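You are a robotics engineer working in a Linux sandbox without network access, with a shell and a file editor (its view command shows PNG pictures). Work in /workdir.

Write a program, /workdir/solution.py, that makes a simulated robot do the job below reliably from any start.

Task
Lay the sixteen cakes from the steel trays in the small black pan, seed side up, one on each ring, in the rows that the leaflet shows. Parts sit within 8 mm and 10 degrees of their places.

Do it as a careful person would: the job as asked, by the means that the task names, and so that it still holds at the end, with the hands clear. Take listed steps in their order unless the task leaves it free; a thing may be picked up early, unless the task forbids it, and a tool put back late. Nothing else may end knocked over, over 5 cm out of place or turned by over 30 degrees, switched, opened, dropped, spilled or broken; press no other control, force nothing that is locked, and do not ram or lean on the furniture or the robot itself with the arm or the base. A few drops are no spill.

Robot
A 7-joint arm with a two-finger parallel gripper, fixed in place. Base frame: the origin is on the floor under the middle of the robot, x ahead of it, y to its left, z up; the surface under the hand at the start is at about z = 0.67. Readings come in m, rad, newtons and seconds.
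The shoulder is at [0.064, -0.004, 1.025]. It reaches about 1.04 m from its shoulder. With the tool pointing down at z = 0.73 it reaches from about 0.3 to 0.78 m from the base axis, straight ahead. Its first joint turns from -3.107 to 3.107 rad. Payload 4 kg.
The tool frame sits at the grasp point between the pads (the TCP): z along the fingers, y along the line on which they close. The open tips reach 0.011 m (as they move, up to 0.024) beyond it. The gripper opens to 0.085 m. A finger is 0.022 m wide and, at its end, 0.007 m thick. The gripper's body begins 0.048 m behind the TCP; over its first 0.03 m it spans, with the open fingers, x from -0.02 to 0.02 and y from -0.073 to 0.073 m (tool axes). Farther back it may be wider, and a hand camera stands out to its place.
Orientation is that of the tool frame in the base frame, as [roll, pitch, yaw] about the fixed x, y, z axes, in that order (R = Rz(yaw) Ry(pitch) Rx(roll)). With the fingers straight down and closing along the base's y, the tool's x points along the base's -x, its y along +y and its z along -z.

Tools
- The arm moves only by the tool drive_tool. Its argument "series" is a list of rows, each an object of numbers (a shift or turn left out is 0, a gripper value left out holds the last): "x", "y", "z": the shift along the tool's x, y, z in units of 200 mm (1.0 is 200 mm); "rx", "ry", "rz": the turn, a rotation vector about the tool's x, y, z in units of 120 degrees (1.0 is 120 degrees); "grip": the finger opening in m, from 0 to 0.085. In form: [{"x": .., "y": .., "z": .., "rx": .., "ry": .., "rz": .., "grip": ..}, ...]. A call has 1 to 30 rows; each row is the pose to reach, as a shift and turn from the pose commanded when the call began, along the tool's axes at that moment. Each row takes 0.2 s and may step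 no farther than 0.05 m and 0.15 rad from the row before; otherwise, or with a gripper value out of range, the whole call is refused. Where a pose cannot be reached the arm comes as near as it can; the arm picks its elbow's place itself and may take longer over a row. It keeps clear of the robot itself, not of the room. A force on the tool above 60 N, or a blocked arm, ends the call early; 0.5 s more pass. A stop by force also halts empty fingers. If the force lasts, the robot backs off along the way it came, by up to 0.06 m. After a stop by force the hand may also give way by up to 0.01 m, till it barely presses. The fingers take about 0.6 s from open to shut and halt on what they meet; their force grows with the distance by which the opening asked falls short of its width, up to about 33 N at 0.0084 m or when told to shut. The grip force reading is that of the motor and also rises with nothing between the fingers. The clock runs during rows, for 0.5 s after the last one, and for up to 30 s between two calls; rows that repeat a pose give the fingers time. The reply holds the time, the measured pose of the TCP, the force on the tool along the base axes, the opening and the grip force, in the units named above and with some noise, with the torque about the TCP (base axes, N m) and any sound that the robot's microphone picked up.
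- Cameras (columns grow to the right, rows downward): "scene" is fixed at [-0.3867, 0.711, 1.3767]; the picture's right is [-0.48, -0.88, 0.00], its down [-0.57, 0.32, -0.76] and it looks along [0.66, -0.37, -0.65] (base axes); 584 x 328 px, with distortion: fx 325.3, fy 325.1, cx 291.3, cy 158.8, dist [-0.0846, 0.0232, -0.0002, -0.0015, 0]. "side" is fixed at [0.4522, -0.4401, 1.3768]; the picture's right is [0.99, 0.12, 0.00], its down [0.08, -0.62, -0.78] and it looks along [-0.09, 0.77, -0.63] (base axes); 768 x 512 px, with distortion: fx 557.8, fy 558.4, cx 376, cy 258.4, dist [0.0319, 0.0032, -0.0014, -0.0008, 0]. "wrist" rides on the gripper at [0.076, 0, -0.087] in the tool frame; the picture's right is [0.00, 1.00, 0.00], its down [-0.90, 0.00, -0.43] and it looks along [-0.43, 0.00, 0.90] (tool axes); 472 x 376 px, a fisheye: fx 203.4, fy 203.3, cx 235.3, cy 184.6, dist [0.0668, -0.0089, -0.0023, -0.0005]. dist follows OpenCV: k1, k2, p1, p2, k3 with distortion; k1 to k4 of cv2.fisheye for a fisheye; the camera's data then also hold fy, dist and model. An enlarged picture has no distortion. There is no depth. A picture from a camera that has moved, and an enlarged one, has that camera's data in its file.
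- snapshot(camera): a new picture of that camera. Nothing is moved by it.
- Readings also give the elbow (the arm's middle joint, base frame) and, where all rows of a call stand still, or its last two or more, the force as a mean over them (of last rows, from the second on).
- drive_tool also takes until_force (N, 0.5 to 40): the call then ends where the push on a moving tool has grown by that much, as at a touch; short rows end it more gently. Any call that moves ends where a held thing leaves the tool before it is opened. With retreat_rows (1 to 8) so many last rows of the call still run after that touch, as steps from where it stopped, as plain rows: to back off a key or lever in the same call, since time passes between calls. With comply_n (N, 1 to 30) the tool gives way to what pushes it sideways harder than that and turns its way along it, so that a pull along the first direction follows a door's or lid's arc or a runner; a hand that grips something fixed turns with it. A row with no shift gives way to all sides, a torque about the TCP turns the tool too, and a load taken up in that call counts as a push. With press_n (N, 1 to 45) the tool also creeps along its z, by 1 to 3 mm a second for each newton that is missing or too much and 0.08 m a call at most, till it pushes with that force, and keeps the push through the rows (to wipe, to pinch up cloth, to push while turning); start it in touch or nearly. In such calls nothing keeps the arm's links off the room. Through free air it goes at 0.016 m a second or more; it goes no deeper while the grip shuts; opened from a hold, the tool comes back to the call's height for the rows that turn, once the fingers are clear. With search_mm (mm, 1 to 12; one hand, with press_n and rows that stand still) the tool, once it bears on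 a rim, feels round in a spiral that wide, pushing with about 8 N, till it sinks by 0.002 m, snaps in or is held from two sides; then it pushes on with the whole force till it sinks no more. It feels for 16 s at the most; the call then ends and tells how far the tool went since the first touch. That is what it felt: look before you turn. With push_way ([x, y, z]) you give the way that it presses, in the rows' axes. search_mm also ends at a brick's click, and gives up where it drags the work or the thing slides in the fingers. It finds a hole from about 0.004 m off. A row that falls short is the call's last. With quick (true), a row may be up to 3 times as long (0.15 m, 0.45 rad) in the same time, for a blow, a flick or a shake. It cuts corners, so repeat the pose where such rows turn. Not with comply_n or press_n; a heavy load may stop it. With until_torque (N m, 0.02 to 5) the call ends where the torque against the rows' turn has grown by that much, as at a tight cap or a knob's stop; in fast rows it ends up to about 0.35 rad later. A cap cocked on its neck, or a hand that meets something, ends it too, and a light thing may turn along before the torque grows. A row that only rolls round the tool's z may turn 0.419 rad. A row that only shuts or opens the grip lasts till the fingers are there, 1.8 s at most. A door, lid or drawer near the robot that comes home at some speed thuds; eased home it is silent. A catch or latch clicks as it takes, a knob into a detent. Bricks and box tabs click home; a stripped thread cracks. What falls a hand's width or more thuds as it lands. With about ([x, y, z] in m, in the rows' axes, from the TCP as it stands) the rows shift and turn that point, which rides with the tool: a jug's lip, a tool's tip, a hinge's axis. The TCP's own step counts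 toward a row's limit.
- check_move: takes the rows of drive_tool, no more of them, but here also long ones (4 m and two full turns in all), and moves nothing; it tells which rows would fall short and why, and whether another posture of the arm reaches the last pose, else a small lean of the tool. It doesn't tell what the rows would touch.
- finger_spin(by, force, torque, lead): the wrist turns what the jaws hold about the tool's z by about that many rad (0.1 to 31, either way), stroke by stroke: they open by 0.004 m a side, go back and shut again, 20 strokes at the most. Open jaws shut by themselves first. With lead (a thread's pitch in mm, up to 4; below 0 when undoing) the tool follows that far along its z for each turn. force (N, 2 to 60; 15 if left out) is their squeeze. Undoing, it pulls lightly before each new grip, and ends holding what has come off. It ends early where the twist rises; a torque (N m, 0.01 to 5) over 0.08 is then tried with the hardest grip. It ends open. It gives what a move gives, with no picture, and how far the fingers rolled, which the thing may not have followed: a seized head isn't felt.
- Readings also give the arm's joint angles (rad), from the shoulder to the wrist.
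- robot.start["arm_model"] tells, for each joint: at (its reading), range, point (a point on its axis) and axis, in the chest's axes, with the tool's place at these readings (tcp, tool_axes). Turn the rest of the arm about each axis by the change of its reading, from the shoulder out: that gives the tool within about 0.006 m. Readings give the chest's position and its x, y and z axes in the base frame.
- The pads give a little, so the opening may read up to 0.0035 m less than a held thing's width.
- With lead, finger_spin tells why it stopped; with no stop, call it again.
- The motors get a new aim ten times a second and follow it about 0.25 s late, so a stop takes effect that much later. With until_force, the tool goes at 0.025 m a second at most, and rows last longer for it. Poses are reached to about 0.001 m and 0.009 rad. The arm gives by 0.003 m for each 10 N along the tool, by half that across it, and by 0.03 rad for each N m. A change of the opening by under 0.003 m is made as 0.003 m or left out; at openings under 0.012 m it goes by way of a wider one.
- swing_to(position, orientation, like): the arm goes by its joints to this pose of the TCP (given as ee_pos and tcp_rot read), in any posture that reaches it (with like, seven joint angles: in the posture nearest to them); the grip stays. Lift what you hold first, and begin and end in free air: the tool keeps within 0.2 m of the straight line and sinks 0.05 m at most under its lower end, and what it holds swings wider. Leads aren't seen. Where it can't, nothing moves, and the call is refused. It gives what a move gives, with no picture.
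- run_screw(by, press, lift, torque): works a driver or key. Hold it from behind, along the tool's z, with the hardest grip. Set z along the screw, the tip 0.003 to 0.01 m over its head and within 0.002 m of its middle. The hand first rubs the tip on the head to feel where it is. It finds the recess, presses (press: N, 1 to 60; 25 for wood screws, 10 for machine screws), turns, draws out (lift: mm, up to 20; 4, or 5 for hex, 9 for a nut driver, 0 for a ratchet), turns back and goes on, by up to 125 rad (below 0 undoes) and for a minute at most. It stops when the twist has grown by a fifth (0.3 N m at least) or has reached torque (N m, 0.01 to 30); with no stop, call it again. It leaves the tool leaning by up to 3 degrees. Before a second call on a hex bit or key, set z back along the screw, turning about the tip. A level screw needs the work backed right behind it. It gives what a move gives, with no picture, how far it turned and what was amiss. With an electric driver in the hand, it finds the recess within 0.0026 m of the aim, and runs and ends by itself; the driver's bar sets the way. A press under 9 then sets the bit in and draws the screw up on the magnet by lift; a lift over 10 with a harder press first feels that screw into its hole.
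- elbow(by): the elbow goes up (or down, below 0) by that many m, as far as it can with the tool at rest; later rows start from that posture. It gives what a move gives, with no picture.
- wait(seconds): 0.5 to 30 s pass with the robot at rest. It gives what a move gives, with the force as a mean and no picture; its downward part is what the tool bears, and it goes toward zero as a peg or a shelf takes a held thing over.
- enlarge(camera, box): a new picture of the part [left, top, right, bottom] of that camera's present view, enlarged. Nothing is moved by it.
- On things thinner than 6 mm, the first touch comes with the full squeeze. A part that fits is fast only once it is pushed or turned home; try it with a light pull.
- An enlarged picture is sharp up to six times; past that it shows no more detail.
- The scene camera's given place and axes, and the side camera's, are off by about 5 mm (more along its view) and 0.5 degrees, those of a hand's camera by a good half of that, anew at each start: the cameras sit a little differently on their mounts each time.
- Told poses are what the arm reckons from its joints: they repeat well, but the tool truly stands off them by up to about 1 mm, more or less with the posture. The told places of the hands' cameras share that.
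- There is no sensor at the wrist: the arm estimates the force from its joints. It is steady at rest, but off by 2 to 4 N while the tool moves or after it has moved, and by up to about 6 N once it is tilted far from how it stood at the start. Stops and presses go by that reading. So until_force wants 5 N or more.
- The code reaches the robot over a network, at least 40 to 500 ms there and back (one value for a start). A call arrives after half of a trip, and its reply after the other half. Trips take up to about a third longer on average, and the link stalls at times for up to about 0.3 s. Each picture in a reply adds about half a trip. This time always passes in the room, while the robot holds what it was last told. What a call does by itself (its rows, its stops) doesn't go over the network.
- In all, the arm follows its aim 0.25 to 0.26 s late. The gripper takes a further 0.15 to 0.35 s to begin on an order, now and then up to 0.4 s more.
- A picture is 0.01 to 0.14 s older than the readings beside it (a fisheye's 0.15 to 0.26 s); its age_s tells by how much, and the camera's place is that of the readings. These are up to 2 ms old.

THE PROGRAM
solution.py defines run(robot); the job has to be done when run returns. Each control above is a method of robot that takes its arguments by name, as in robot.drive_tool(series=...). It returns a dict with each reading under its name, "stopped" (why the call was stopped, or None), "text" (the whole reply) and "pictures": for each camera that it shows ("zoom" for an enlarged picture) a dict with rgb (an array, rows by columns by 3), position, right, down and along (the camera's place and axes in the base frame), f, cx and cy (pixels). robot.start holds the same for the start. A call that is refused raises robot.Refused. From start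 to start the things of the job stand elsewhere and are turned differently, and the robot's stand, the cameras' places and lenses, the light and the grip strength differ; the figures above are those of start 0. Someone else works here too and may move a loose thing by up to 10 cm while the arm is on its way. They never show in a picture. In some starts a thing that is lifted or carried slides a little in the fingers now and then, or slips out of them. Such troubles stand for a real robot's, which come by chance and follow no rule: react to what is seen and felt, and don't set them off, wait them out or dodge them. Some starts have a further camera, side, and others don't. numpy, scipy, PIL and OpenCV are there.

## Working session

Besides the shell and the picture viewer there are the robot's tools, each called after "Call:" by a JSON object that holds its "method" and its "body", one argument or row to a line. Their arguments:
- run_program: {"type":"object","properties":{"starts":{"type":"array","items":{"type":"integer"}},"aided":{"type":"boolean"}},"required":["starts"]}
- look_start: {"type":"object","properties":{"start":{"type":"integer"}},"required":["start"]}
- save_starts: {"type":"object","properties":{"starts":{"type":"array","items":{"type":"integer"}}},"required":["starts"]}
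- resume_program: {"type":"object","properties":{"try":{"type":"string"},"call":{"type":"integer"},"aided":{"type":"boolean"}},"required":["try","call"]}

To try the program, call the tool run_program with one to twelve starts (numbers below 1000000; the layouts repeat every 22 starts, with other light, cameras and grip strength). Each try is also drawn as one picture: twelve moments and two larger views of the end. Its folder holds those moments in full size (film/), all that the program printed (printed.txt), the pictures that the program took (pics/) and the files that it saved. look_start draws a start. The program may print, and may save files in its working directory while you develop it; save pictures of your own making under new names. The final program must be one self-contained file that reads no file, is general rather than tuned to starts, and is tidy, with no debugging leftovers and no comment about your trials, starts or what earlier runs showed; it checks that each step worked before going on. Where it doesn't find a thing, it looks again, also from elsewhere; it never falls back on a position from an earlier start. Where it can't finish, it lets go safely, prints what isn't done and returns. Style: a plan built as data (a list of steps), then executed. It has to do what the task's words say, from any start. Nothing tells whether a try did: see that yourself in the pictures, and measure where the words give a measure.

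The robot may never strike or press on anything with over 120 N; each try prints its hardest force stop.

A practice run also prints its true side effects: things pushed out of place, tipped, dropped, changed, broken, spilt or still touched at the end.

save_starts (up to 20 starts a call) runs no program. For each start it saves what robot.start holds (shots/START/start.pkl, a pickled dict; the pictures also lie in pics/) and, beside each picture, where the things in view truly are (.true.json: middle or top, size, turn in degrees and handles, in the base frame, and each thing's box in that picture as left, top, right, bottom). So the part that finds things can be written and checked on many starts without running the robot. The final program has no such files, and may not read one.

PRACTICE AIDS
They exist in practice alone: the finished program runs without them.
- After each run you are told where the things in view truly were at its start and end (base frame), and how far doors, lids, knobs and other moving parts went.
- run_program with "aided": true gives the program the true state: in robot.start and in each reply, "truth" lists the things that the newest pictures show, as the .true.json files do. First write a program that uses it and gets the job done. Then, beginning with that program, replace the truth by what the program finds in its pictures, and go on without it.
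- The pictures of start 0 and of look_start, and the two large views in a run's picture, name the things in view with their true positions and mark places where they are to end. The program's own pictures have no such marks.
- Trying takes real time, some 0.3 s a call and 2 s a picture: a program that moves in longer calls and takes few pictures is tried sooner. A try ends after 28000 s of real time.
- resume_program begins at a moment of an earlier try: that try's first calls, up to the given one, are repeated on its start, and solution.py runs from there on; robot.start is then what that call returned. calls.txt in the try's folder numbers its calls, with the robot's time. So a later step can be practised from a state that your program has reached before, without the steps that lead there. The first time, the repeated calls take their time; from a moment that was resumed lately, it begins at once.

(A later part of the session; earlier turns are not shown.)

```bash
cd /workdir; sed -n 60,196p src/a_head.py; cat src/e_plan.py
```

```text
    """A move was stopped because the fingers no longer felt their load."""


class NoWay(Exception):
    """A step can't be begun as things lie; nothing has moved."""


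# ---------------------------------------------------------------- geometry

def unit(v):
    return v / np.maximum(np.linalg.norm(v, axis=-1, keepdims=True), 1e-9)


def dot(a, b):
    return np.sum(a * b, -1, keepdims=True)


def apart(a, b):
    return np.linalg.norm(a - b, axis=-1)


def angle_between(a, b):
    return np.arccos(np.clip(np.sum(a * b, -1), -1, 1))


def wrap(angle):
    return (angle + np.pi) % (2 * np.pi) - np.pi


def level(heading):
    """The horizontal unit vector(s) at a heading."""
    return np.stack([np.cos(heading), np.sin(heading), np.zeros_like(heading, float)], -1)


def turn(rotvec):
    return Rotation.from_rotvec(rotvec).as_matrix()


def lean(axis):
    """The rotation vector that takes the vertical to this axis by the shortest way."""
    return unit(np.cross(UP, axis)) * angle_between(UP, axis)[..., None]


def tool_rotation(heading, tilt=0.0):
    """Fingers down, camera toward the heading; a positive tilt points the fingers that way."""
    return turn(heading * UP) @ turn([0, -tilt, 0]) @ np.diag([1.0, -1.0, -1.0])


def at_height(xy, z):
    xy = np.asarray(xy)[..., :2]
    return np.concatenate([xy, np.full(xy.shape[:-1] + (1,), z)], -1)


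def tip_reach(opening):
    """How far the fingertips stand beyond the TCP; they swing on their links."""
    return np.sqrt(0.05715 ** 2 - (opening / 2 - 0.005) ** 2) - 0.0318


def hand_parts(opening):
    """The hand as convex parts, each an array of corners in the tool frame."""
    def part(*slices):
        return np.array([(x, y, z) for xs, ys, z in slices for x in xs for y in ys])

    tip, half = tip_reach(opening), opening / 2
    pad, link, body = (-PAD_HALF, PAD_HALF), (-0.014, 0.014), (-0.02, 0.02)
    finger = [
        part((pad, (half, half + 0.007), tip), (pad, (half, half + 0.014), tip - 0.038)),
        part((link, (half, half + 0.018), tip - 0.038), (link, (half, half + 0.032), tip - 0.05),
             (body, (0.03, half + 0.032), -0.08)),
        part((body, (half, half + 0.016), tip - 0.04), (body, (0.003, 0.025), -0.078))]
    return finger + [corners * (1, -1, 1) for corners in finger] + [
        part((body, (-0.04, 0.04), -0.06), ((-0.038, 0.038), (-0.04, 0.04), -0.095)),
        part(((-0.038, 0.038), (-0.04, 0.04), -0.095), ((-0.045, 0.045), (-0.045, 0.045), -0.3)),
        part(((-0.054, -0.03), (-0.016, 0.016), -0.08), ((-0.054, -0.03), (-0.016, 0.016), -0.12)),
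        part(((0.088,), (-0.014, 0.014), -0.081), ((0.064,), (-0.014, 0.014), -0.092),
             ((0.075, 0.099), (-0.014, 0.014), -0.104)),
        part(((0.04, 0.081), (-0.047, 0.047), -0.135), ((0.04, 0.075), (-0.047, 0.047), -0.165))]


def wire_points(corners, count):
    """Points along all the lines between the corners."""
    share = np.linspace(0, 1, count)[:, None]
    return np.concatenate([a + (b - a) * share for a, b in combinations(corners, 2)])


@dataclass
class Frame:
    """Where the pan, a tray or the leaflet stands. Its x axis, at yaw, points away from us."""
    centre: np.ndarray
    yaw: float

    def to_world(self, xy, z=FLOOR_Z):
        return at_height(np.asarray(xy) @ turn(self.yaw * UP)[:2, :2].T + self.centre, z)

    def to_local(self, points):
        return (points[..., :2] - self.centre) @ turn(self.yaw * UP)[:2, :2]


def cake_extent(cosine):
    """How far a cake reaches from its middle in a direction with this cosine to its axis."""
    return ((CAKE_RADIUS - CAKE_ROUNDING) * np.sqrt(np.maximum(1 - cosine ** 2, 0))
            + (CAKE_HALF - CAKE_ROUNDING) * np.abs(cosine) + CAKE_ROUNDING)


@dataclass(eq=False)
class Cake:
    """face is what the side toward the axis shows: red, black, golden, plain, or None if unseen."""
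    centre: np.ndarray
    axis: np.ndarray
    face: str = None

    @property
    def flat(self):
        return self.axis[2] > 0.999 and self.centre[2] < FLOOR_Z + CAKE_HALF + 0.004

    def distance(self, points):
        """From its surface to the points; below zero inside."""
        along = np.abs((points - self.centre) @ self.axis)
        across = np.sqrt(np.maximum(apart(points, self.centre) ** 2 - along ** 2, 0))
        return np.hypot(np.maximum(across - CAKE_RADIUS + CAKE_ROUNDING, 0),
                        np.maximum(along - CAKE_HALF + CAKE_ROUNDING, 0)) - CAKE_ROUNDING


def leaflet_shape(places):
    """Places on the card (up from its lower edge, left of its middle) as x, y and height."""
    up, left = np.moveaxis(np.asarray(places), -1, 0)
    return np.stack([up * np.sin(LEAFLET_LEAN), left, COUNTER_Z + up * np.cos(LEAFLET_LEAN)], -1)


def stood_at(poses, points):
    """Points (x, y, height) of a thing, for each of its poses (x, y, yaw) on the counter."""
    x, y, yaw = np.asarray(poses).T[..., None]
    cos, sin = np.cos(yaw), np.sin(yaw)
    return np.stack(np.broadcast_arrays(x + cos * points[:, 0] - sin * points[:, 1],
                                        y + sin * points[:, 0] + cos * points[:, 1],
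                                        points[:, 2]), -1)


# ---------------------------------------------------------------- where the hand can go

Pose = namedtuple("Pose", "position rotation")
Grip = namedtuple("Grip", "tilt shift")     # of the fingers, against the cake's axis and middle
SLANTED_GRIPS = [Grip(tilt * DEG, 0) for tilt in (-35, 48, 52)]
GRIPS = ([Grip(tilt * DEG, 0) for tilt in (0, 10, -10, 20, -20, 35)]
         + [Grip(0, 0.007), Grip(0, -0.007)] + SLANTED_GRIPS)
PINCHES = [Grip(tilt * DEG, side * shift) for shift in (0.007, 0.013, 0.016, 0.019)
           for tilt in (0, 20, 35, 48) for side in (1, -1)]


class Hold(namedtuple("Hold", "cost centre axis rotation offset opening")):
    """The hand on a cake. offset is the cake's middle in the tool frame."""

    @property
    def pose(self):
        return Pose(self.centre - self.rotation @ self.offset, self.rotation)


def azimuth(points):
    return np.arctan2(points[..., 1] - SHOULDER[1], points[..., 0] - SHOULDER[0])


def posture(positions, rotations):
    """For each tool pose: the joint angles with the elbow up, and the leeway left to the arm."""
    fingers = rotations[:, :, 2]
    wrist = positions - HAND_LENGTH * fingers
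    span, swing, reach = apart(wrist, SHOULDER), azimuth(wrist), unit(wrist - SHOULDER)
    bend = np.arccos(np.clip((span ** 2 - UPPER_ARM ** 2 - FOREARM ** 2)
                             / (2 * UPPER_ARM * FOREARM), -1, 1))
    rise = np.arctan2(FOREARM * np.sin(bend), UPPER_ARM + FOREARM * np.cos(bend))
    droop = np.arccos(reach[:, 2]) - rise
    forearm = Rotation.from_euler("ZY", np.c_[swing, droop + bend])
    hand = forearm.inv() * Rotation.from_matrix(rotations * (-1, -1, 1))
    roll, pitch, spin = hand.as_euler("ZYZ").T
    least_pitch = angle_between(reach, fingers) - (bend - rise)     # a straight wrist winds up
    leeway = np.min([10 * (0.724 - span), 5 * (span - 0.29), least_pitch - 0.2, 1.95 - pitch,
                     2.95 - np.abs(spin), 2.95 - np.abs(swing)], 0)
    return np.c_[swing, droop, 0 * swing, bend, -roll, pitch, -spin], leeway


def joints_along(joints, path):
    """The joint angles at each pose of a path, which the arm follows with the least motion."""
    lengths = np.array([0, 0, UPPER_ARM, 0, FOREARM, 0, HAND_LENGTH])
    result = [np.array(joints)]
    for position, rotation in path:
        frames = np.array(list(accumulate(turn(JOINT_AXES * result[-1][:, None]), np.matmul)))
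        axes = (frames @ JOINT_AXES[..., None])[..., 0]
        levers = np.cumsum((frames[:, :, 2] * lengths[:, None])[::-1], 0)[::-1]
        twist = Rotation.from_matrix(rotation * (-1, -1, 1) @ frames[-1].T).as_rotvec()
        inverse = np.linalg.pinv(np.c_[np.cross(axes, levers), axes].T, 0.005)
        result.append(result[-1] + inverse @ np.append(position - SHOULDER - levers[0], twist))
    return np.array(result[1:])


def mast_gap(joints, drift=0.0):
    """The room between the arm and the mast once the elbow has drifted so far to the left."""
    out = UPPER_ARM * np.sin(joints[:, 1])
    angle = MAST_AZIMUTH - joints[:, 0] - np.arctan2(drift, np.maximum(out, MAST_DISTANCE))
    along, across, _ = MAST_DISTANCE * level(np.minimum(angle, np.pi / 2)).T
    return np.minimum(across - MAST_TO_ARM,
                      np.hypot(np.maximum(out - along, 0), across) - MAST_TO_ELBOW)


def strain(positions, rotations):
    """How awkward each tool pose is for the arm; infinite where it is out of reach."""
    joints, leeway = posture(positions, rotations)
    rightward = dot(rotations[:, :, 2], level(joints[:, 0] - np.pi / 2))[:, 0]
    gap = mast_gap(joints, 0.05 + 0.2 * np.maximum(rightward, 0))
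    return np.where(leeway < 0, np.inf,
                    2 * np.maximum(1 - leeway / 0.4, 0) ** 2 + 0.15 * joints[:, 6] ** 2
                    + 5 * np.maximum(1 - gap / 0.05, 0) ** 2)


@lru_cache(maxsize=None)
def hand_points(opening):
    """Points all over the hand, and where its pads pass as they close on a cake."""
    parts = hand_parts(opening) + hand_parts(2 * CAKE_RADIUS + 0.002)[0:6:3]
    points = np.concatenate([wire_points(part, 4 + int(np.ptp(part[:, 2]) / 0.012))
                             for part in parts])
    cells = np.round(points / np.where(points[:, 2:] > -0.01, 0.002, 0.012))
    return points[np.unique(cells, axis=0, return_index=True)[1]]


@dataclass
class Kitchen:
    """What is known of the counter. A cake in the hand isn't among the cakes."""
    pan: Frame = None
    leaflet: Frame = None
    rows: list = None
    trays: dict = field(default_factory=dict)
    cakes: list = field(default_factory=list)

    @property
    def rings(self):
        """Where the cakes' middles are to end."""
        return self.pan.to_world(RING_GRID, FLOOR_Z + CAKE_HALF)

    @property
    def dishes(self):
        return [(self.pan, PAN_WALL)] + [(tray, TRAY_WALL) for tray in self.trays.values()]

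    @property
    def ceiling(self):
        """The height at which the hand passes over all rims and cakes."""
        tops = [cake.centre[2] + cake_extent(cake.axis[2]) for cake in self.cakes]
        return max(tops + [PAN_WALL.top]) + 0.018

    def without(self, cake):
        return replace(self, cakes=[other for other in self.cakes if other is not cake])

    def in_place(self, cake):
        misses = apart(self.rings, cake.centre)
        return cake.flat and misses.min() < 0.0045 and cake.face == self.rows[misses.argmin() // 4]

    def unfilled_rings(self):
        filled = [apart(self.rings, cake.centre).argmin()
                  for cake in self.cakes if self.in_place(cake)]
        return [ring for ring in range(CAKES) if ring not in filled]

    def in_pan(self, cake):
        return (np.abs(self.pan.to_local(cake.centre)) < PAN_WALL.floor_half).all()

    def distance(self, points):
        """From the points to the nearest cake or wall of a dish."""
        gaps = [cake.distance(points) for cake in self.cakes]
        for dish, wall in self.dishes:
            past = np.abs(dish.to_local(points)) - wall.floor_half + DISH_CORNER
            out = (np.linalg.norm(np.maximum(past, 0), axis=-1) + np.minimum(past.max(-1), 0)
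                   - DISH_CORNER)
            inner = wall.flare * np.minimum((points[..., 2] - FLOOR_Z) / (wall.top - FLOOR_Z), 1)
            gaps.append(np.max([inner - out, out - wall.width, points[..., 2] - wall.top], 0))
        return np.min(gaps, 0)

    def leaflet_distance(self, points):
        """From the points to the card and its stand."""
        if self.leaflet is None:
            return np.ones(points.shape[:-1])
        x, y = np.moveaxis(self.leaflet.to_local(points), -1, 0)
        z = points[..., 2] - COUNTER_Z
        cos, sin = np.cos(LEAFLET_LEAN), np.sin(LEAFLET_LEAN)
        return np.max([z * sin - x * cos, np.abs(y) - LEAFLET_HALF_WIDTH,
                       z - LEAFLET_LENGTH * cos], 0)

    def beyond_dishes(self, points):
        """How far the points reach into the low space beside the dishes, where things may stand."""
        outs = [(np.abs(dish.to_local(points)) - wall.floor_half).max(-1) - wall.width
                for dish, wall in self.dishes]
        return np.minimum(np.min(outs, 0) - 0.02, COUNTER_Z + 0.125 - points[..., 2])

    def crowding(self, positions, rotations, opening):
        """How hemmed in the hand is in each pose; infinite where it would touch something."""
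        hand = hand_points(opening)
        points = positions[:, None] + hand @ rotations.transpose(0, 2, 1)
        tips, height = hand[:, 2] > -0.02, points[..., 2] - FLOOR_Z
        gap = np.minimum(self.leaflet_distance(points) - 0.012,
                         np.where(tips, np.sign(height), height - 0.008))
        low = points[..., 2] < self.ceiling
        gap[low] = np.minimum(gap[low], self.distance(points[low]))
        gap = np.min(gap - 0.003 * ~tips, 1)
        return np.where(gap < 0.0005, np.inf, 6 * np.maximum(1 - gap / 0.011, 0) ** 2
                        + 60 * np.maximum(self.beyond_dishes(points).max(1), 0))

    def free_spots(self, height):
        """Places on the trays with room for a cake."""
        local = list(product(np.linspace(-0.102, 0.102, 7), (-0.04, 0, 0.04)))
        spots = np.concatenate([tray.to_world(local, FLOOR_Z + CAKE_HALF)
                                for tray in self.trays.values()])
        return at_height(spots[self.distance(spots) > CAKE_RADIUS + 0.005], FLOOR_Z + height)

    def lift_needed(self, positions, rotations, opening, load):
        """How far each pose has to rise to clear everything; load is a cake in the tool frame."""
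        upward = rotations[:, 2]
        lowest = (hand_points(opening) @ upward.T).min(0)
        if load:
            lowest = np.minimum(lowest, upward @ load.centre - cake_extent(upward @ load.axis))
        return np.maximum(self.ceiling - positions[:, 2] - lowest, 0)

    def above(self, pose, opening, load=None):
        lift = self.lift_needed(pose.position[None], pose.rotation[None], opening, load)
        return Pose(pose.position + lift * UP, pose.rotation)


def grip_offset(grip):
    """The cake's middle in the tool frame: on the pads, with the tips just clear of the floor."""
    sin, cos = abs(np.sin(grip.tilt)) + 1e-9, np.cos(grip.tilt)
    under = CAKE_HALF - 0.002
    depth = max(0.0053, (under - PAD_HALF * sin) / cos)
    aside = np.sign(grip.tilt) * ((under - depth * cos) / sin - PAD_HALF)
    return np.array([grip.shift + aside, 0, tip_reach(0.052) - depth])


def holds(kitchen, centres, axes, grip):
    """For each of these cake poses, the best way for the hand to have this grip on it."""
    offset = grip_offset(grip)
    upright = np.array([tool_rotation(heading * DEG, grip.tilt) for heading in range(0, 360, 10)])
    first = np.where(axes[:, 2] > 0.999, kitchen.pan.yaw, np.arctan2(axes[:, 1], axes[:, 0]))
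    rotations = (turn(lean(axes)) @ turn(first[:, None] * UP))[:, None] @ upright
    positions = centres[:, None] - rotations @ offset
    skew = np.abs(rotations[..., 2, 1])
    costs = np.where((skew < 0.1 + 0.45 * axes[:, 2:]) & (rotations[..., 2, 2] < -0.5),
                     4 * skew, np.inf)
    if np.isfinite(costs).any():
        costs[np.isfinite(costs)] += strain(positions[np.isfinite(costs)],
                                            rotations[np.isfinite(costs)])
    result = []
    for k, cost in enumerate(costs):
        options = [Hold(np.inf, centres[k], axes[k], None, offset, None)]
        ways = np.flatnonzero(np.isfinite(cost))
        for opening, extra in ((GRIP_OPEN, 0), (GRIP_NARROW, 2.5)):
            if len(ways) and cost.min() + extra < options[-1].cost:
                total = cost[ways] + extra + kitchen.crowding(positions[k, ways],
                                                              rotations[k, ways], opening)
                options.append(Hold(total.min(), centres[k], axes[k],
                                    rotations[k, ways[total.argmin()]], offset, opening))
        result.append(min(options, key=lambda hold: hold.cost))
    return result


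def plan_move(kitchen, centre, axis, goals, grips):
    """The holds at both ends for bringing a cake's axis to the best of the goals, or None.

    goals are three arrays: centres, axes and costs.
    """
    least, move = np.inf, None
    for grip in grips:
        pick = holds(kitchen, centre[None], axis[None], grip)[0]
        cost = pick.cost + 2 * abs(grip.tilt) + 500 * abs(grip.shift)
        hopeful = cost + goals[2] < least
        if hopeful.any():
            centres, axes, extras = (part[hopeful] for part in goals)
            for place, extra in zip(holds(kitchen, centres, axes, grip), extras):
                if cost + place.cost + extra < least:
                    least, move = cost + place.cost + extra, (pick, place)
    return move


def plan_slide(kitchen, cake):
    """A hold on a hemmed-in cake's free side, and the shift that gives it more room; or None."""
    shifts = 0.025 * level(np.arange(0, 360, 15) * DEG)
    gains = kitchen.distance(cake.centre + shifts) - max(kitchen.distance(cake.centre), CAKE_RADIUS)
    shift = shifts[gains.argmax()]
    least, slide = np.inf, None
    for grip in PINCHES if gains.max() > 0.005 else []:
        hold = holds(kitchen, cake.centre[None], cake.axis[None], grip)[0]
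        cost = hold.cost + 2 * abs(grip.tilt) + 250 * abs(grip.shift)
        if cost < least and np.isfinite(kitchen.crowding(
                hold.pose.position[None] + shift, hold.rotation[None], GRIP_NARROW)[0]):
            least, slide = cost, (hold, shift)
    return slide


def ring_goals(kitchen, ring):
    centres = kitchen.rings[ring:ring + 1]
    return centres, UP[None], np.where(kitchen.distance(centres) > CAKE_RADIUS + 0.001, 0, np.inf)


def flat_goals(kitchen, near):
    centres = kitchen.free_spots(CAKE_HALF)
    return centres, np.tile(UP, (len(centres), 1)), 4 * apart(centres, near)


def edge_goals(kitchen, near):
    """Ways to stand a cake on a tray so that it can be taken again and laid on its other face."""
    spots, ways = kitchen.free_spots(CAKE_RADIUS), level(np.arange(0, 360, 20) * DEG)
    centres, axes = np.repeat(spots, len(ways), 0), np.tile(ways, (len(spots), 1))
    again = [[hold.cost for hold in holds(kitchen, centres, -axes, grip)] for grip in SLANTED_GRIPS]
    return centres, axes, np.min(again, 0) + 6 * apart(centres, near)


def viewpoint(kitchen, target, distance, heading, tilt):
    """A pose from which the camera sees the target, as near to this heading and tilt as may be."""
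    options = np.array(list(product(np.arange(-180, 180, 15), np.arange(-30, 51, 5)))) * DEG
    rotations = np.array([tool_rotation(heading + swivel, slant) for swivel, slant in options])
    positions = target - rotations @ (CAMERA_PLACE + distance * CAMERA_SIGHT)
    askew = angle_between(rotations @ CAMERA_SIGHT, tool_rotation(heading, tilt) @ CAMERA_SIGHT)
    cost = (8 * askew + 1.5 * np.abs(options[:, 0]) + strain(positions, rotations)
            + kitchen.crowding(positions, rotations, GRIP_WIDE))
    if not np.isfinite(cost.min()):
        raise Trouble("the camera can't get to where it should look")
    return kitchen.above(Pose(positions[cost.argmin()], rotations[cost.argmin()]), GRIP_WIDE)


def viewpoints_round(kitchen, target):
    """Three poses from which the camera sees the target from sides as different as may be."""
    def spread(trio):
        return min(apart(a.rotation @ CAMERA_SIGHT, b.rotation @ CAMERA_SIGHT)
                   for a, b in combinations(trio, 2))

    poses = []
    for side in range(120, -121, -40):
        with suppress(Trouble):
            poses.append(viewpoint(kitchen, target, 0.31, azimuth(target) + side * DEG, 40 * DEG))
    return max(combinations(poses, 3), key=spread, default=[])


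def route(kitchen, start, end, opening, load):
    """Closely spaced poses over the rims and cakes, round the leaflet and within easy reach."""
    def attitude(pose):
        leaning = lean(-pose.rotation[:, 2])
        x, y, _ = turn(-leaning) @ pose.rotation[:, 0]
        heading = np.arctan2(y, x)
        return turn(-heading * UP) @ leaning, wrap(heading - azimuth(pose.position))

    (lean_0, swivel_0), (lean_1, swivel_1) = attitude(start), attitude(end)
    share = np.linspace(0, 1, 41)[:, None]
    early, late = 1 - (1 - share) ** 3, share ** 3
    best = (-0.15, None)
    for inward, (unleaning, leaning), swivelling in product(
            (0, 0.05, -0.05, 0.11, 0.18, -0.12),
            ((share, share), (early, late), (early, early), (late, late)), (share, early, late)):
        positions = start.position + share * (end.position - start.position)
        positions -= inward * np.sin(np.pi * share) * level(azimuth(positions))
        headings = azimuth(positions)[:, None] + swivel_0 + swivelling * (swivel_1 - swivel_0)
        leans = (1 - unleaning) * lean_0 + leaning * lean_1
        rotations = turn(headings * UP) @ turn(leans) * (1, -1, -1)
        positions[:, 2] += kitchen.lift_needed(positions, rotations, opening, load)
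        points = positions[:, None] + hand_points(opening) @ rotations.transpose(0, 2, 1)
        joints, leeway = posture(positions, rotations)
        spare = [leeway, 2 * (mast_gap(joints) - 0.06),
                 20 * (kitchen.leaflet_distance(points).min(1) - 0.025)]
        worst = min(np.min(values) - min(values[0], values[-1], 0) for values in spare)
        if worst > best[0]:
            best = (worst, list(map(Pose, positions, rotations)))
        if worst >= -0.01:
            break
    if best[1] is None:
        raise Trouble("no free way for the hand")
    return best[1]
```

```bash
cd /workdir && cat src/f_arm.py src/g_look.py
```

```text
# ---------------------------------------------------------------- moving the arm

def step_between(a, b):
    """The shift and the turn from one pose to another, along the first one's axes."""
    return ((b.position - a.position) @ a.rotation,
            Rotation.from_matrix(a.rotation.T @ b.rotation).as_rotvec())


def between(a, b, share):
    shift, twist = step_between(a, b)
    return Pose(a.position + share * a.rotation @ shift, a.rotation @ turn(share * twist))


class Arm:
    """Drives the tool and makes sure that it arrives. pose is measured, aim is commanded."""

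    def __init__(self, robot):
        self.robot = robot
        self.opening, self.holds = GRIP_WIDE, GRIP_HOLDS
        self.note(robot.start)

    def note(self, reply):
        self.reading = reply
        self.pose = self.aim = Pose(np.array(reply["ee_pos"], float),
                                    Rotation.from_euler("xyz", reply["tcp_rot"]).as_matrix())

    @property
    def closed(self):
        return self.opening < 2 * CAKE_RADIUS

    @property
    def feels_cake(self):
        return self.closed and self.reading["grasp_force"] > 0.45

    @property
    def wound_up(self):
        joints = self.reading["joint angles"]
        return abs(joints[2]) > 1.5 or abs(joints[4]) > 2.5 or joints[5] < 0 or abs(joints[6]) > 3

    def ask(self, control, **arguments):
        try:
            return getattr(self.robot, control)(**arguments)
        except self.robot.Refused as refusal:
            raise Trouble(f"{control} was refused: {refusal}") from refusal

    def command(self, control, **arguments):
        self.note(self.ask(control, **arguments))
        stop = self.reading["stopped"]
        if stop:
            raise (LostTouch if "left the tool" in stop else Trouble)(f"a move was {stop}")

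    def drive(self, poses, opening=None, **options):
        grip = {} if opening is None else {"grip": opening}
        self.opening = opening or self.opening
        for k in range(0, len(poses), 30):
            part = poses[k:k + 30]
            rows = [np.append(shift / 0.2, twist / (120 * DEG)).tolist()
                    for shift, twist in (step_between(self.aim, pose) for pose in part)]
            self.command("drive_tool", **options, series=[
                dict(zip(("x", "y", "z", "rx", "ry", "rz"), row), **grip) for row in rows])
            shift, twist = map(np.linalg.norm, step_between(self.pose, part[-1]))
            if shift > 0.006 or twist > 0.04:
                raise Trouble(f"the hand fell short by {shift:.3f} m and {twist:.2f} rad")
            self.aim = between(part[-1], self.pose, 0.5)

    def follow(self, path, pace=1.0, opening=None, **options):
        """Go through the poses, easing in and out, and come to rest."""
        path = [self.aim] + path
        spans = [max(np.linalg.norm(shift) / 0.044, np.linalg.norm(twist) / 0.125, 1e-6) / pace
                 for shift, twist in map(step_between, path, path[1:])]
        count = np.arange(int(sum(spans)) + 3)
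        speeds = np.minimum(np.minimum(count, count[::-1]) + 1, 3)
        times = np.interp(np.cumsum(speeds) / speeds.sum() * sum(spans),
                          np.cumsum([0] + spans), np.arange(len(path)))
        poses = [between(path[int(t)], path[int(t) + 1], t % 1) for t in times[:-1]]
        self.drive(poses + path[-1:] * 2, opening, **options)

    def lower(self, pose):
        """Go straight there, slowly, and stop at a touch. A load may touch down a little early."""
        try:
            self.follow([pose], pace=0.3, until_force=8)
        except Trouble:
            if not self.closed or apart(self.pose.position, pose.position) > 0.002:
                raise

    def grip(self, narrower=0.0):
        """Close lightly, and make sure during a very slow first lift that the jaws are at rest.

        On a soft thing they may hunt to and fro, which would drop it. Then they open and try a
        slightly different width, and at last a looser one.
        """
        pose, opening = self.aim, self.opening
        first_lift = [Pose(pose.position + 0.00015 * k * UP, pose.rotation) for k in range(12)]
        for looser, _ in product((0, 0, 0.0004), self.holds):
            with suppress(LostTouch):
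                self.drive([pose], self.holds[0] + looser - narrower)
                self.drive(first_lift)
                if -0.002 < self.reading["opening"] - self.opening < 0.00085:
                    return
            self.holds = self.holds[1:] + self.holds[:1]
            self.release(pose, opening)
        raise Trouble("the fingers don't come to rest on the cake")

    def release(self, pose, opening):
        for _ in range(4):
            with suppress(LostTouch):
                self.drive([pose], opening)
                if self.reading["opening"] > opening - 0.003:
                    return
        raise Trouble("the fingers don't open")

    def drifts_to_mast(self, path):
        """At which poses of the path a sagging elbow would bring the arm near the mast."""
        raised = mast_gap(posture(*map(np.array, zip(*path)))[0], 0.06)
        return mast_gap(joints_along(self.reading["joint angles"], path)) < np.minimum(raised, 0.04)

    def travel(self, path, pace, opening):
        """Follow a route, raising the elbow first if it has sagged, and on the way if need be."""
        while path:
            if abs(self.reading["joint angles"][2]) > 0.6 or self.drifts_to_mast(path).any():
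                with suppress(Trouble):
                    self.command("elbow", by=0.3)
            count = max(2, min(np.flatnonzero(self.drifts_to_mast(path)), default=len(path)))
            self.follow(path[:count], pace, opening)
            path = path[count:]

    def swing_up(self, heading):
        """Rise over everything, then take the plain posture that looks down toward the heading."""
        position, rotation = self.pose
        here, heading = np.clip([azimuth(position), heading], -2.9, MAST_AZIMUTH - 0.8)
        reach = min(apart(position[:2], SHOULDER[:2]), 0.55)
        over = at_height(SHOULDER + reach * level(here), 1.05)
        with suppress(Trouble):
            self.follow([Pose(at_height(position, max(position[2], 0.78)), rotation),
                         Pose(over, rotation)], opening=GRIP_WIDE)
        if self.pose.position[2] < 0.98:
            raise Trouble("the hand can't rise")
        position = at_height(SHOULDER + 0.42 * level(heading), 1.08)
        rotation = tool_rotation(heading, 20 * DEG)
        self.command("swing_to", position=position.tolist(),
                     orientation=Rotation.from_matrix(rotation).as_euler("xyz").tolist(),
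                     like=posture(position[None], rotation[None])[0][0].tolist())


# ---------------------------------------------------------------- looking round

class Lookout:
    """Takes the hand camera round the counter and keeps what is known of the kitchen fresh."""

    SWIVELS = (0, 40 * DEG, -40 * DEG)

    def __init__(self, arm, kitchen):
        self.arm, self.kitchen = arm, kitchen
        self.mount, self.cast = np.zeros(6), None
        self.wide = None        # the last view that wasn't enlarged

    def picture(self, around=None, reach=0.0):
        """A view from where the hand is; an enlarged one of a place in the last wide one."""
        if around is None:
            picture = self.arm.ask("snapshot", camera="wrist")["pictures"]["wrist"]
            view = self.wide = View(picture, self.mount, self.cast)
        else:
            half = min(reach / self.wide.pixel_size(around), 120)
            middle = np.clip(self.wide.project(around), half,
                             np.array(self.wide.valid.shape[::-1]) - half - 1)
            box = np.append(middle - half, middle + half).astype(int).tolist()
            picture = self.arm.ask("enlarge", camera="wrist", box=box)["pictures"]["zoom"]
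            view = View(picture, self.mount, self.cast)
        view.hide_hand(*self.arm.pose, self.arm.reading["opening"])
        return view

    def look_from(self, pose):
        self.arm.travel(route(self.kitchen, self.arm.aim, pose, GRIP_WIDE, None), 1.0, GRIP_WIDE)
        return self.picture()

    def look_at(self, target, distance, heading, tilt=20 * DEG):
        return self.look_from(viewpoint(self.kitchen, target, distance, heading, tilt))

    def survey(self, attempt):
        """Find everything anew. Later attempts look from elsewhere, and more closely."""
        swivels = np.roll(self.SWIVELS, -attempt)
        if self.kitchen.pan is None or self.arm.wound_up:
            self.search_pan()
        self.read_leaflet()
        if self.cast is None:
            self.calibrate()
        views = self.find_pan(swivels) + self.find_tray(1, swivels) + self.find_tray(-1, swivels)
        self.find_cakes(views, attempt)

    def search_pan(self):
        ahead = azimuth(self.arm.pose.position)
        for swivel in (0, 0.7, -0.7, -1.4, 1.4):
            self.arm.swing_up(ahead + swivel)
            view = self.picture()
            pan, likeness = seek_pan([view], view.origin, 0.5)
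            if likeness > 0.4:
                self.kitchen.pan = pan
                return
        raise Trouble("the pan isn't to be seen")

    def read_leaflet(self):
        pan = self.kitchen.pan
        for aside, distance in ((0.05, 0.47), (-0.07, 0.52), (0.15, 0.55)):
            view = self.look_at(pan.to_world((0.29, aside)), distance, pan.yaw, 40 * DEG)
            reading = read_rows(view, pan)
            if reading:
                self.kitchen.leaflet, self.kitchen.rows = reading
                return
        self.kitchen.pan = None
        raise Trouble("the leaflet can't be read")

    def calibrate(self):
        """Measure the camera's mount and colour cast on the pan's printed paper."""
        pan = self.kitchen.pan
        views = [self.look_at(pan.to_world((0, 0)), distance, pan.yaw + swivel * DEG, tilt * DEG)
                 for distance, swivel, tilt in
                 ((0.33, 0, 20), (0.26, 75, 0), (0.2, 0, 0), (0.26, -75, 0), (0.24, -60, 35))]
        pan = seek_pan(views[:1], pan.centre, 0.12)[0]
        mount = fit_mount(views, pan)
        if mount is None:
            self.kitchen.pan = None
            raise Trouble("the views of the pan don't agree")
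        self.kitchen.pan, self.mount, self.cast = pan, mount, views[0].cast

    def find_pan(self, swivels):
        pan = self.kitchen.pan
        for swivel in swivels:
            view = self.look_at(pan.to_world((-0.03, 0)), 0.34, pan.yaw + swivel, 15 * DEG)
            rough, likeness = seek_pan([view], pan.centre, 0.14)
            if likeness > 0.3:
                centred, pan = apart(rough.centre, pan.centre) < 0.03, rough
                self.kitchen.pan = fit_pan([view], pan)
                if self.kitchen.pan and centred:
                    quarters = pan.to_world(list(product((-0.066, 0.066), (-0.084, 0.084))))
                    return [view] + [self.picture(place, 0.115) for place in quarters]
                self.kitchen.pan = pan
        self.kitchen.pan = None
        raise Trouble("the pan isn't where it was")

    def find_tray(self, side, swivels):
        pan = self.kitchen.pan
        guess = self.kitchen.trays.get(side, Frame(pan.to_world((0.04, side * 0.36))[:2], pan.yaw))
        for swivel, distance in zip(swivels, (0.35, 0.42, 0.47)):
            view = self.look_at(guess.to_world((0, 0)), distance, guess.yaw + swivel)
            tray = seek_tray(view, pan, side)
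            if tray:
                halves = [self.picture(tray.to_world((x, 0)), 0.115) for x in (-0.07, 0.07)]
                self.kitchen.trays[side] = fit_tray(halves, tray)
                return [view] + halves
        raise Trouble("a tray isn't to be seen")

    def find_cakes(self, views, attempt):
        """Take lone flat cakes from the overviews; look round any others from three sides."""
        self.hide_leaflet(views)
        fits = resting_cakes(views, [UP])
        likely = replace(self.kitchen, cakes=[cake for cake in fits if fits[cake] > 0.35][:CAKES])
        for cake in likely.cakes:
            cake.face = read_best_face(views, cake)
        cakes = lone = [cake for cake in likely.cakes if fits[cake] > 0.42 and cake.face
                        and likely.without(cake).distance(cake.centre) > CAKE_RADIUS + 0.002]
        if len(lone) < CAKES:
            evident = [cake for cake, match in fits.items() if match > 0.45]
            fits.update(resting_cakes([view.without(evident) for view in views],
                                      level(np.arange(0, 180, 20) * DEG)))
        doubtful = sorted((cake for cake in fits if cake not in lone), key=fits.get, reverse=True)
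        count = 2 * (CAKES - len(lone)) + 3 + 3 * attempt
        for suspect in doubtful[:count] + lone[::-1][:2 + 4 * attempt]:
            explained = any(apart(suspect.centre[:2], cake.centre[:2]) < 0.022 for cake in cakes)
            if len(cakes) < CAKES and (suspect in cakes or not explained):
                cakes = self.examine(suspect.centre, cakes)
        self.recall_faces(cakes)
        self.kitchen.cakes = cakes

    def hide_leaflet(self, views):
        """Its printed cakes are not to be taken for real ones."""
        leaflet = self.kitchen.leaflet
        corners = leaflet_shape(list(product((0, LEAFLET_LENGTH),
                                             (-LEAFLET_HALF_WIDTH, LEAFLET_HALF_WIDTH))))
        corners = stood_at([np.append(leaflet.centre, leaflet.yaw)], corners)[0]
        for view in views:
            view.hide(wire_points(corners, 6), 2)

    def recall_faces(self, cakes):
        """A cake whose face can't be read now keeps the one it had, if it still lies as it did."""
        for cake, old in product(cakes, self.kitchen.cakes):
            if (cake.face is None and apart(cake.centre, old.centre) < 0.02
                    and abs(cake.axis @ old.axis) > 0.9):
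                cake.axis, cake.face = cake.axis * np.sign(cake.axis @ old.axis), old.face

    def examine(self, place, cakes):
        """The cakes, with those about this place measured from three sides."""
        views = []
        for pose in viewpoints_round(self.kitchen, place):
            with suppress(Trouble):
                self.look_from(pose)
                views.append(self.picture(place, 0.09))
        if len(views) < 2:
            return cakes
        others = [cake for cake in cakes if apart(cake.centre[:2], place[:2]) > 0.048]
        found = cakes_near(views, place, others)
        for cake in found:
            if cake.axis[2] < 0.2:
                facings = [unit(view.origin - cake.centre) @ cake.axis for view in views]
                cake.axis = cake.axis * np.sign(max(facings, key=abs))
            cake.face = read_best_face(views, cake)
        return others + found
```

```bash
cd /workdir && cat src/h_job.py
```

```text
# ---------------------------------------------------------------- the job

Step = namedtuple("Step", "action cake ring", defaults=[None])


def hemming_in(kitchen, cake):
    """The laid cakes that have to make way before the fingers can get at this one."""
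    others = kitchen.without(cake)
    if any(np.isfinite(holds(others, cake.centre[None], cake.axis[None], grip)[0].cost)
           for grip in GRIPS):
        return []
    return [other for other in others.cakes
            if kitchen.in_place(other) and apart(other.centre, cake.centre) < 0.07]


def make_plan(kitchen):
    """The steps that can be told from what is known. A turned cake shows its kind only later."""
    def order(cake):
        return -round(cake.centre[2], 3), apart(cake.centre[:2], kitchen.pan.centre)

    loose = sorted((cake for cake in kitchen.cakes if not kitchen.in_place(cake)), key=order)
    places = {cake: cake.centre for cake in kitchen.cakes}
    laying, turning = [], []
    for cake in loose:
        for other in hemming_in(kitchen, cake):
            if other in places:
                laying.append(Step("set_down_flat", other))
                del places[other]
        del places[cake]
        free = [k for k, ring in enumerate(kitchen.rings) if kitchen.rows[k // 4] == cake.face
                and all(apart(ring, place) > 2 * CAKE_RADIUS + 0.002 for place in places.values())]
        if cake.flat and free:
            # The middle of a row is filled first, so that no cake is carried over laid ones.
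            aside = kitchen.pan.to_local(cake.centre)[1]
            aside = aside if kitchen.in_pan(cake) else np.clip(aside, -0.06, 0.06)
            ring = free[np.abs(RING_GRID[free, 1] - aside).argmin()]
            laying.append(Step("lay_on_ring", cake, ring))
            places[cake] = kitchen.rings[ring]
        elif not cake.flat or kitchen.in_pan(cake):
            laying.append(Step("set_down_flat", cake))
        elif cake.face == "plain":
            turning += [Step("stand_on_edge", cake), Step("set_down_flat", cake)]
    return laying + turning


class Cook:
    """Carries out the steps. A cake is turned over by way of its edge, where it is taken anew."""

    def __init__(self, robot):
        self.arm, self.kitchen = Arm(robot), Kitchen()
        self.lookout = Lookout(self.arm, self.kitchen)
        self.load = None        # the cake in the hand, in the tool frame

    def lay_on_ring(self, step):
        others = self.kitchen.without(step.cake)
        self.carry(step.cake, ring_goals(others, step.ring), GRIPS, step.ring)

    def stand_on_edge(self, step):
        others = self.kitchen.without(step.cake)
        self.carry(step.cake, edge_goals(others, step.cake.centre), SLANTED_GRIPS)

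    def set_down_flat(self, step):
        """On a tray; a cake that stands on its edge goes onto its plain face if there is a way."""
        cake = step.cake
        goals = flat_goals(self.kitchen.without(cake), cake.centre)
        if abs(cake.axis[2]) < 0.4:
            if cake.face == "plain":
                cake.axis, cake.face = -cake.axis, None
            with suppress(NoWay):
                return self.carry(cake, goals, GRIPS)
            cake.axis, cake.face = -cake.axis, None
        return self.carry(cake, goals, GRIPS)

    def carry(self, cake, goals, grips, ring=None):
        others = self.kitchen.without(cake)
        move = plan_move(others, cake.centre, cake.axis, goals, grips)
        if move is None and cake.flat and others.distance(cake.centre) < CAKE_RADIUS + 0.012:
            self.slide_free(cake)
            move = plan_move(others, cake.centre, cake.axis, goals, grips)
        if move is None:
            raise NoWay("there is no room for the fingers")
        pick, place = move
        pick = self.pick_up(cake, pick)
        try:
            self.put_down(cake, place, ring)
        except Trouble:
            if self.load:
                self.put_down(cake, pick)
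            raise

    def slide_free(self, cake):
        """Pinch a cake by its free side and slide it out of its corner."""
        slide = plan_slide(self.kitchen.without(cake), cake)
        if slide is None:
            raise NoWay("the cake is hemmed in")
        hold, shift = slide
        self.reach(cake, hold)
        pinched_at = max(abs(hold.offset[0]) - PAD_HALF, 0)
        self.arm.grip(narrower=pinched_at ** 2 / CAKE_RADIUS)
        with suppress(LostTouch):
            self.arm.lower(Pose(self.arm.aim.position + shift, self.arm.aim.rotation))
        cake.centre = at_height(self.arm.aim.position + hold.rotation @ hold.offset, cake.centre[2])
        self.arm.release(self.arm.aim, GRIP_NARROW)
        self.rise()
        self.sight(cake, 0.012)

    def hover(self, pose, opening=None):
        """Go to the lowest safe place over a pose."""
        wide = opening or self.arm.opening
        end = self.kitchen.above(pose, wide, self.load)
        self.arm.travel(route(self.kitchen, self.arm.aim, end, wide, self.load),
                        0.8 if self.load else 1.0, opening)

    def rise(self):
        self.arm.follow([self.kitchen.above(self.arm.aim, self.arm.opening, self.load)], pace=0.5)

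    def loaded(self, move, *arguments):
        """Make a move with the cake. So light a grip may pass for a lost one: look, and go on."""
        for _ in range(6):
            try:
                move(*arguments)
                return
            except LostTouch:
                self.see_load()
        raise Trouble("the cake sits too loosely in the fingers")

    def see_load(self):
        """Measure how the cake sits in the fingers; gives the view and the cake as it hangs."""
        view = self.lookout.picture()
        position, rotation = self.arm.pose
        held = Cake(position + rotation @ self.load.centre, rotation @ self.load.axis)
        held, match = fit_held(view, held, rotation, self.arm.reading["opening"])
        if match < (0.1 if self.arm.feels_cake else 0.3):
            self.load = None
            raise Trouble("there is no cake between the fingers")
        self.load = Cake((held.centre - position) @ rotation, held.axis @ rotation)
        return view.without([held]), held

    def sight(self, cake, tolerance):
        """Measure the cake anew from close by; it has to be about where it is thought to be."""
        view = self.lookout.picture()
        centre, axis, match = fit_resting([view], cake.centre, cake.axis, 0.6 * tolerance)
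        if match < 0.22 or apart(centre, cake.centre) > tolerance:
            raise Trouble("a cake isn't seen where it should be")
        cake.centre, cake.axis = centre, axis
        return view

    def check_free(self, view, place):
        """No cake that isn't known may lie about the place."""
        view = view.without(self.kitchen.cakes)
        for other in likely_places(view, place, 0.076):
            if apart(other, place) < 0.072 and fit_resting([view], other)[2] > 0.48:
                raise Trouble("a cake has got into the way")

    def reach(self, cake, hold):
        """Bring the open fingers round the cake where it is now seen; gives the hold as made."""
        self.hover(hold.pose, hold.opening)
        self.check_free(self.sight(cake, 0.006), cake.centre)
        swivel = np.arctan2(np.cross(hold.axis, cake.axis)[2], hold.axis[:2] @ cake.axis[:2] + 0.05)
        hold = hold._replace(centre=cake.centre, axis=cake.axis,
                             rotation=turn(swivel * UP) @ hold.rotation)
        self.arm.lower(hold.pose)
        return hold

    def pick_up(self, cake, hold):
        hold = self.reach(cake, hold)
        position, rotation = self.arm.pose
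        self.arm.grip()
        self.load = Cake((cake.centre - position) @ rotation * (1, 0, 1), cake.axis @ rotation)
        self.kitchen.cakes.remove(cake)
        self.loaded(self.rise)
        if not self.arm.feels_cake:
            self.see_load()
        return hold

    def put_down(self, cake, hold, ring=None):
        self.loaded(self.hover, Pose(hold.centre - hold.rotation @ self.load.centre, hold.rotation))
        (view, held), goal = self.see_load(), hold.centre
        if ring is not None:
            pan = fit_pan([view.without(self.kitchen.cakes)], self.kitchen.pan)
            if pan is None or apart(pan.to_world(RING_GRID[ring], goal[2]), goal) > 0.004:
                raise Trouble("the pan isn't seen where it should be")
            goal = pan.to_world(RING_GRID[ring], goal[2])
        self.check_free(view, goal)
        position, rotation = self.arm.pose
        position = position + goal - held.centre
        tips = (hand_points(self.arm.opening) @ rotation[2]).min()
        position[2] = max(position[2] + 0.0005, FLOOR_Z - tips)
        self.loaded(self.arm.lower, Pose(position, rotation))
        self.load, cake.centre, cake.axis = None, goal, hold.axis
        self.kitchen.cakes.append(cake)
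        self.arm.release(self.arm.aim, hold.opening)
        self.rise()
        self.sight(cake, 0.008 if cake.flat else 0.025)     # on its edge it may roll a little

    def let_go(self):
        """After trouble: set down what is still held where the hand is, open, and rise."""
        if self.load:
            position, rotation = self.arm.pose
            lowest = rotation[2] @ self.load.centre - cake_extent(rotation[2] @ self.load.axis)
            down = Pose(at_height(position, FLOOR_Z + 0.001 - lowest), rotation)
            with suppress(Trouble):
                self.loaded(self.arm.lower, down)
        self.load = None
        with suppress(Trouble):
            if self.arm.closed:
                self.arm.release(self.arm.aim, GRIP_NARROW)
        with suppress(Trouble):
            self.rise()

    def withdraw(self):
        self.let_go()
        with suppress(Trouble):
            self.arm.swing_up(azimuth(self.arm.pose.position))

    def execute(self, plan):
        """Do the steps up to the first trouble; tells how many of them worked."""
        done = 0
        for step in plan:
            try:
                getattr(self, step.action)(step)
                done += 1
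            except NoWay as reason:
                print(f"{step.action} is put off: {reason}")
            except Trouble as trouble:
                print(f"{step.action} failed: {trouble}")
                self.let_go()
                break
        return done


def run(robot):
    cook = Cook(robot)
    unfilled, fruitless = range(CAKES), 0
    for _ in range(MOST_ROUNDS):
        try:
            cook.lookout.survey(attempt=fruitless)
            unfilled, plan = cook.kitchen.unfilled_rings(), make_plan(cook.kitchen)
        except Trouble as trouble:
            print(f"looking round failed: {trouble}")
            plan = []
        if not unfilled:
            print("Done: all sixteen cakes lie on their rings, seed side up.")
            break
        fruitless = 0 if cook.execute(plan) else fruitless + 1
        if fruitless > MOST_FRUITLESS_ROUNDS:
            break
    cook.withdraw()
    for ring in unfilled:
        print(f"Not done: ring {ring % 4 + 1} from the left in row {ring // 4 + 1} from the back "
              "hasn't been seen with its cake on it.")
```

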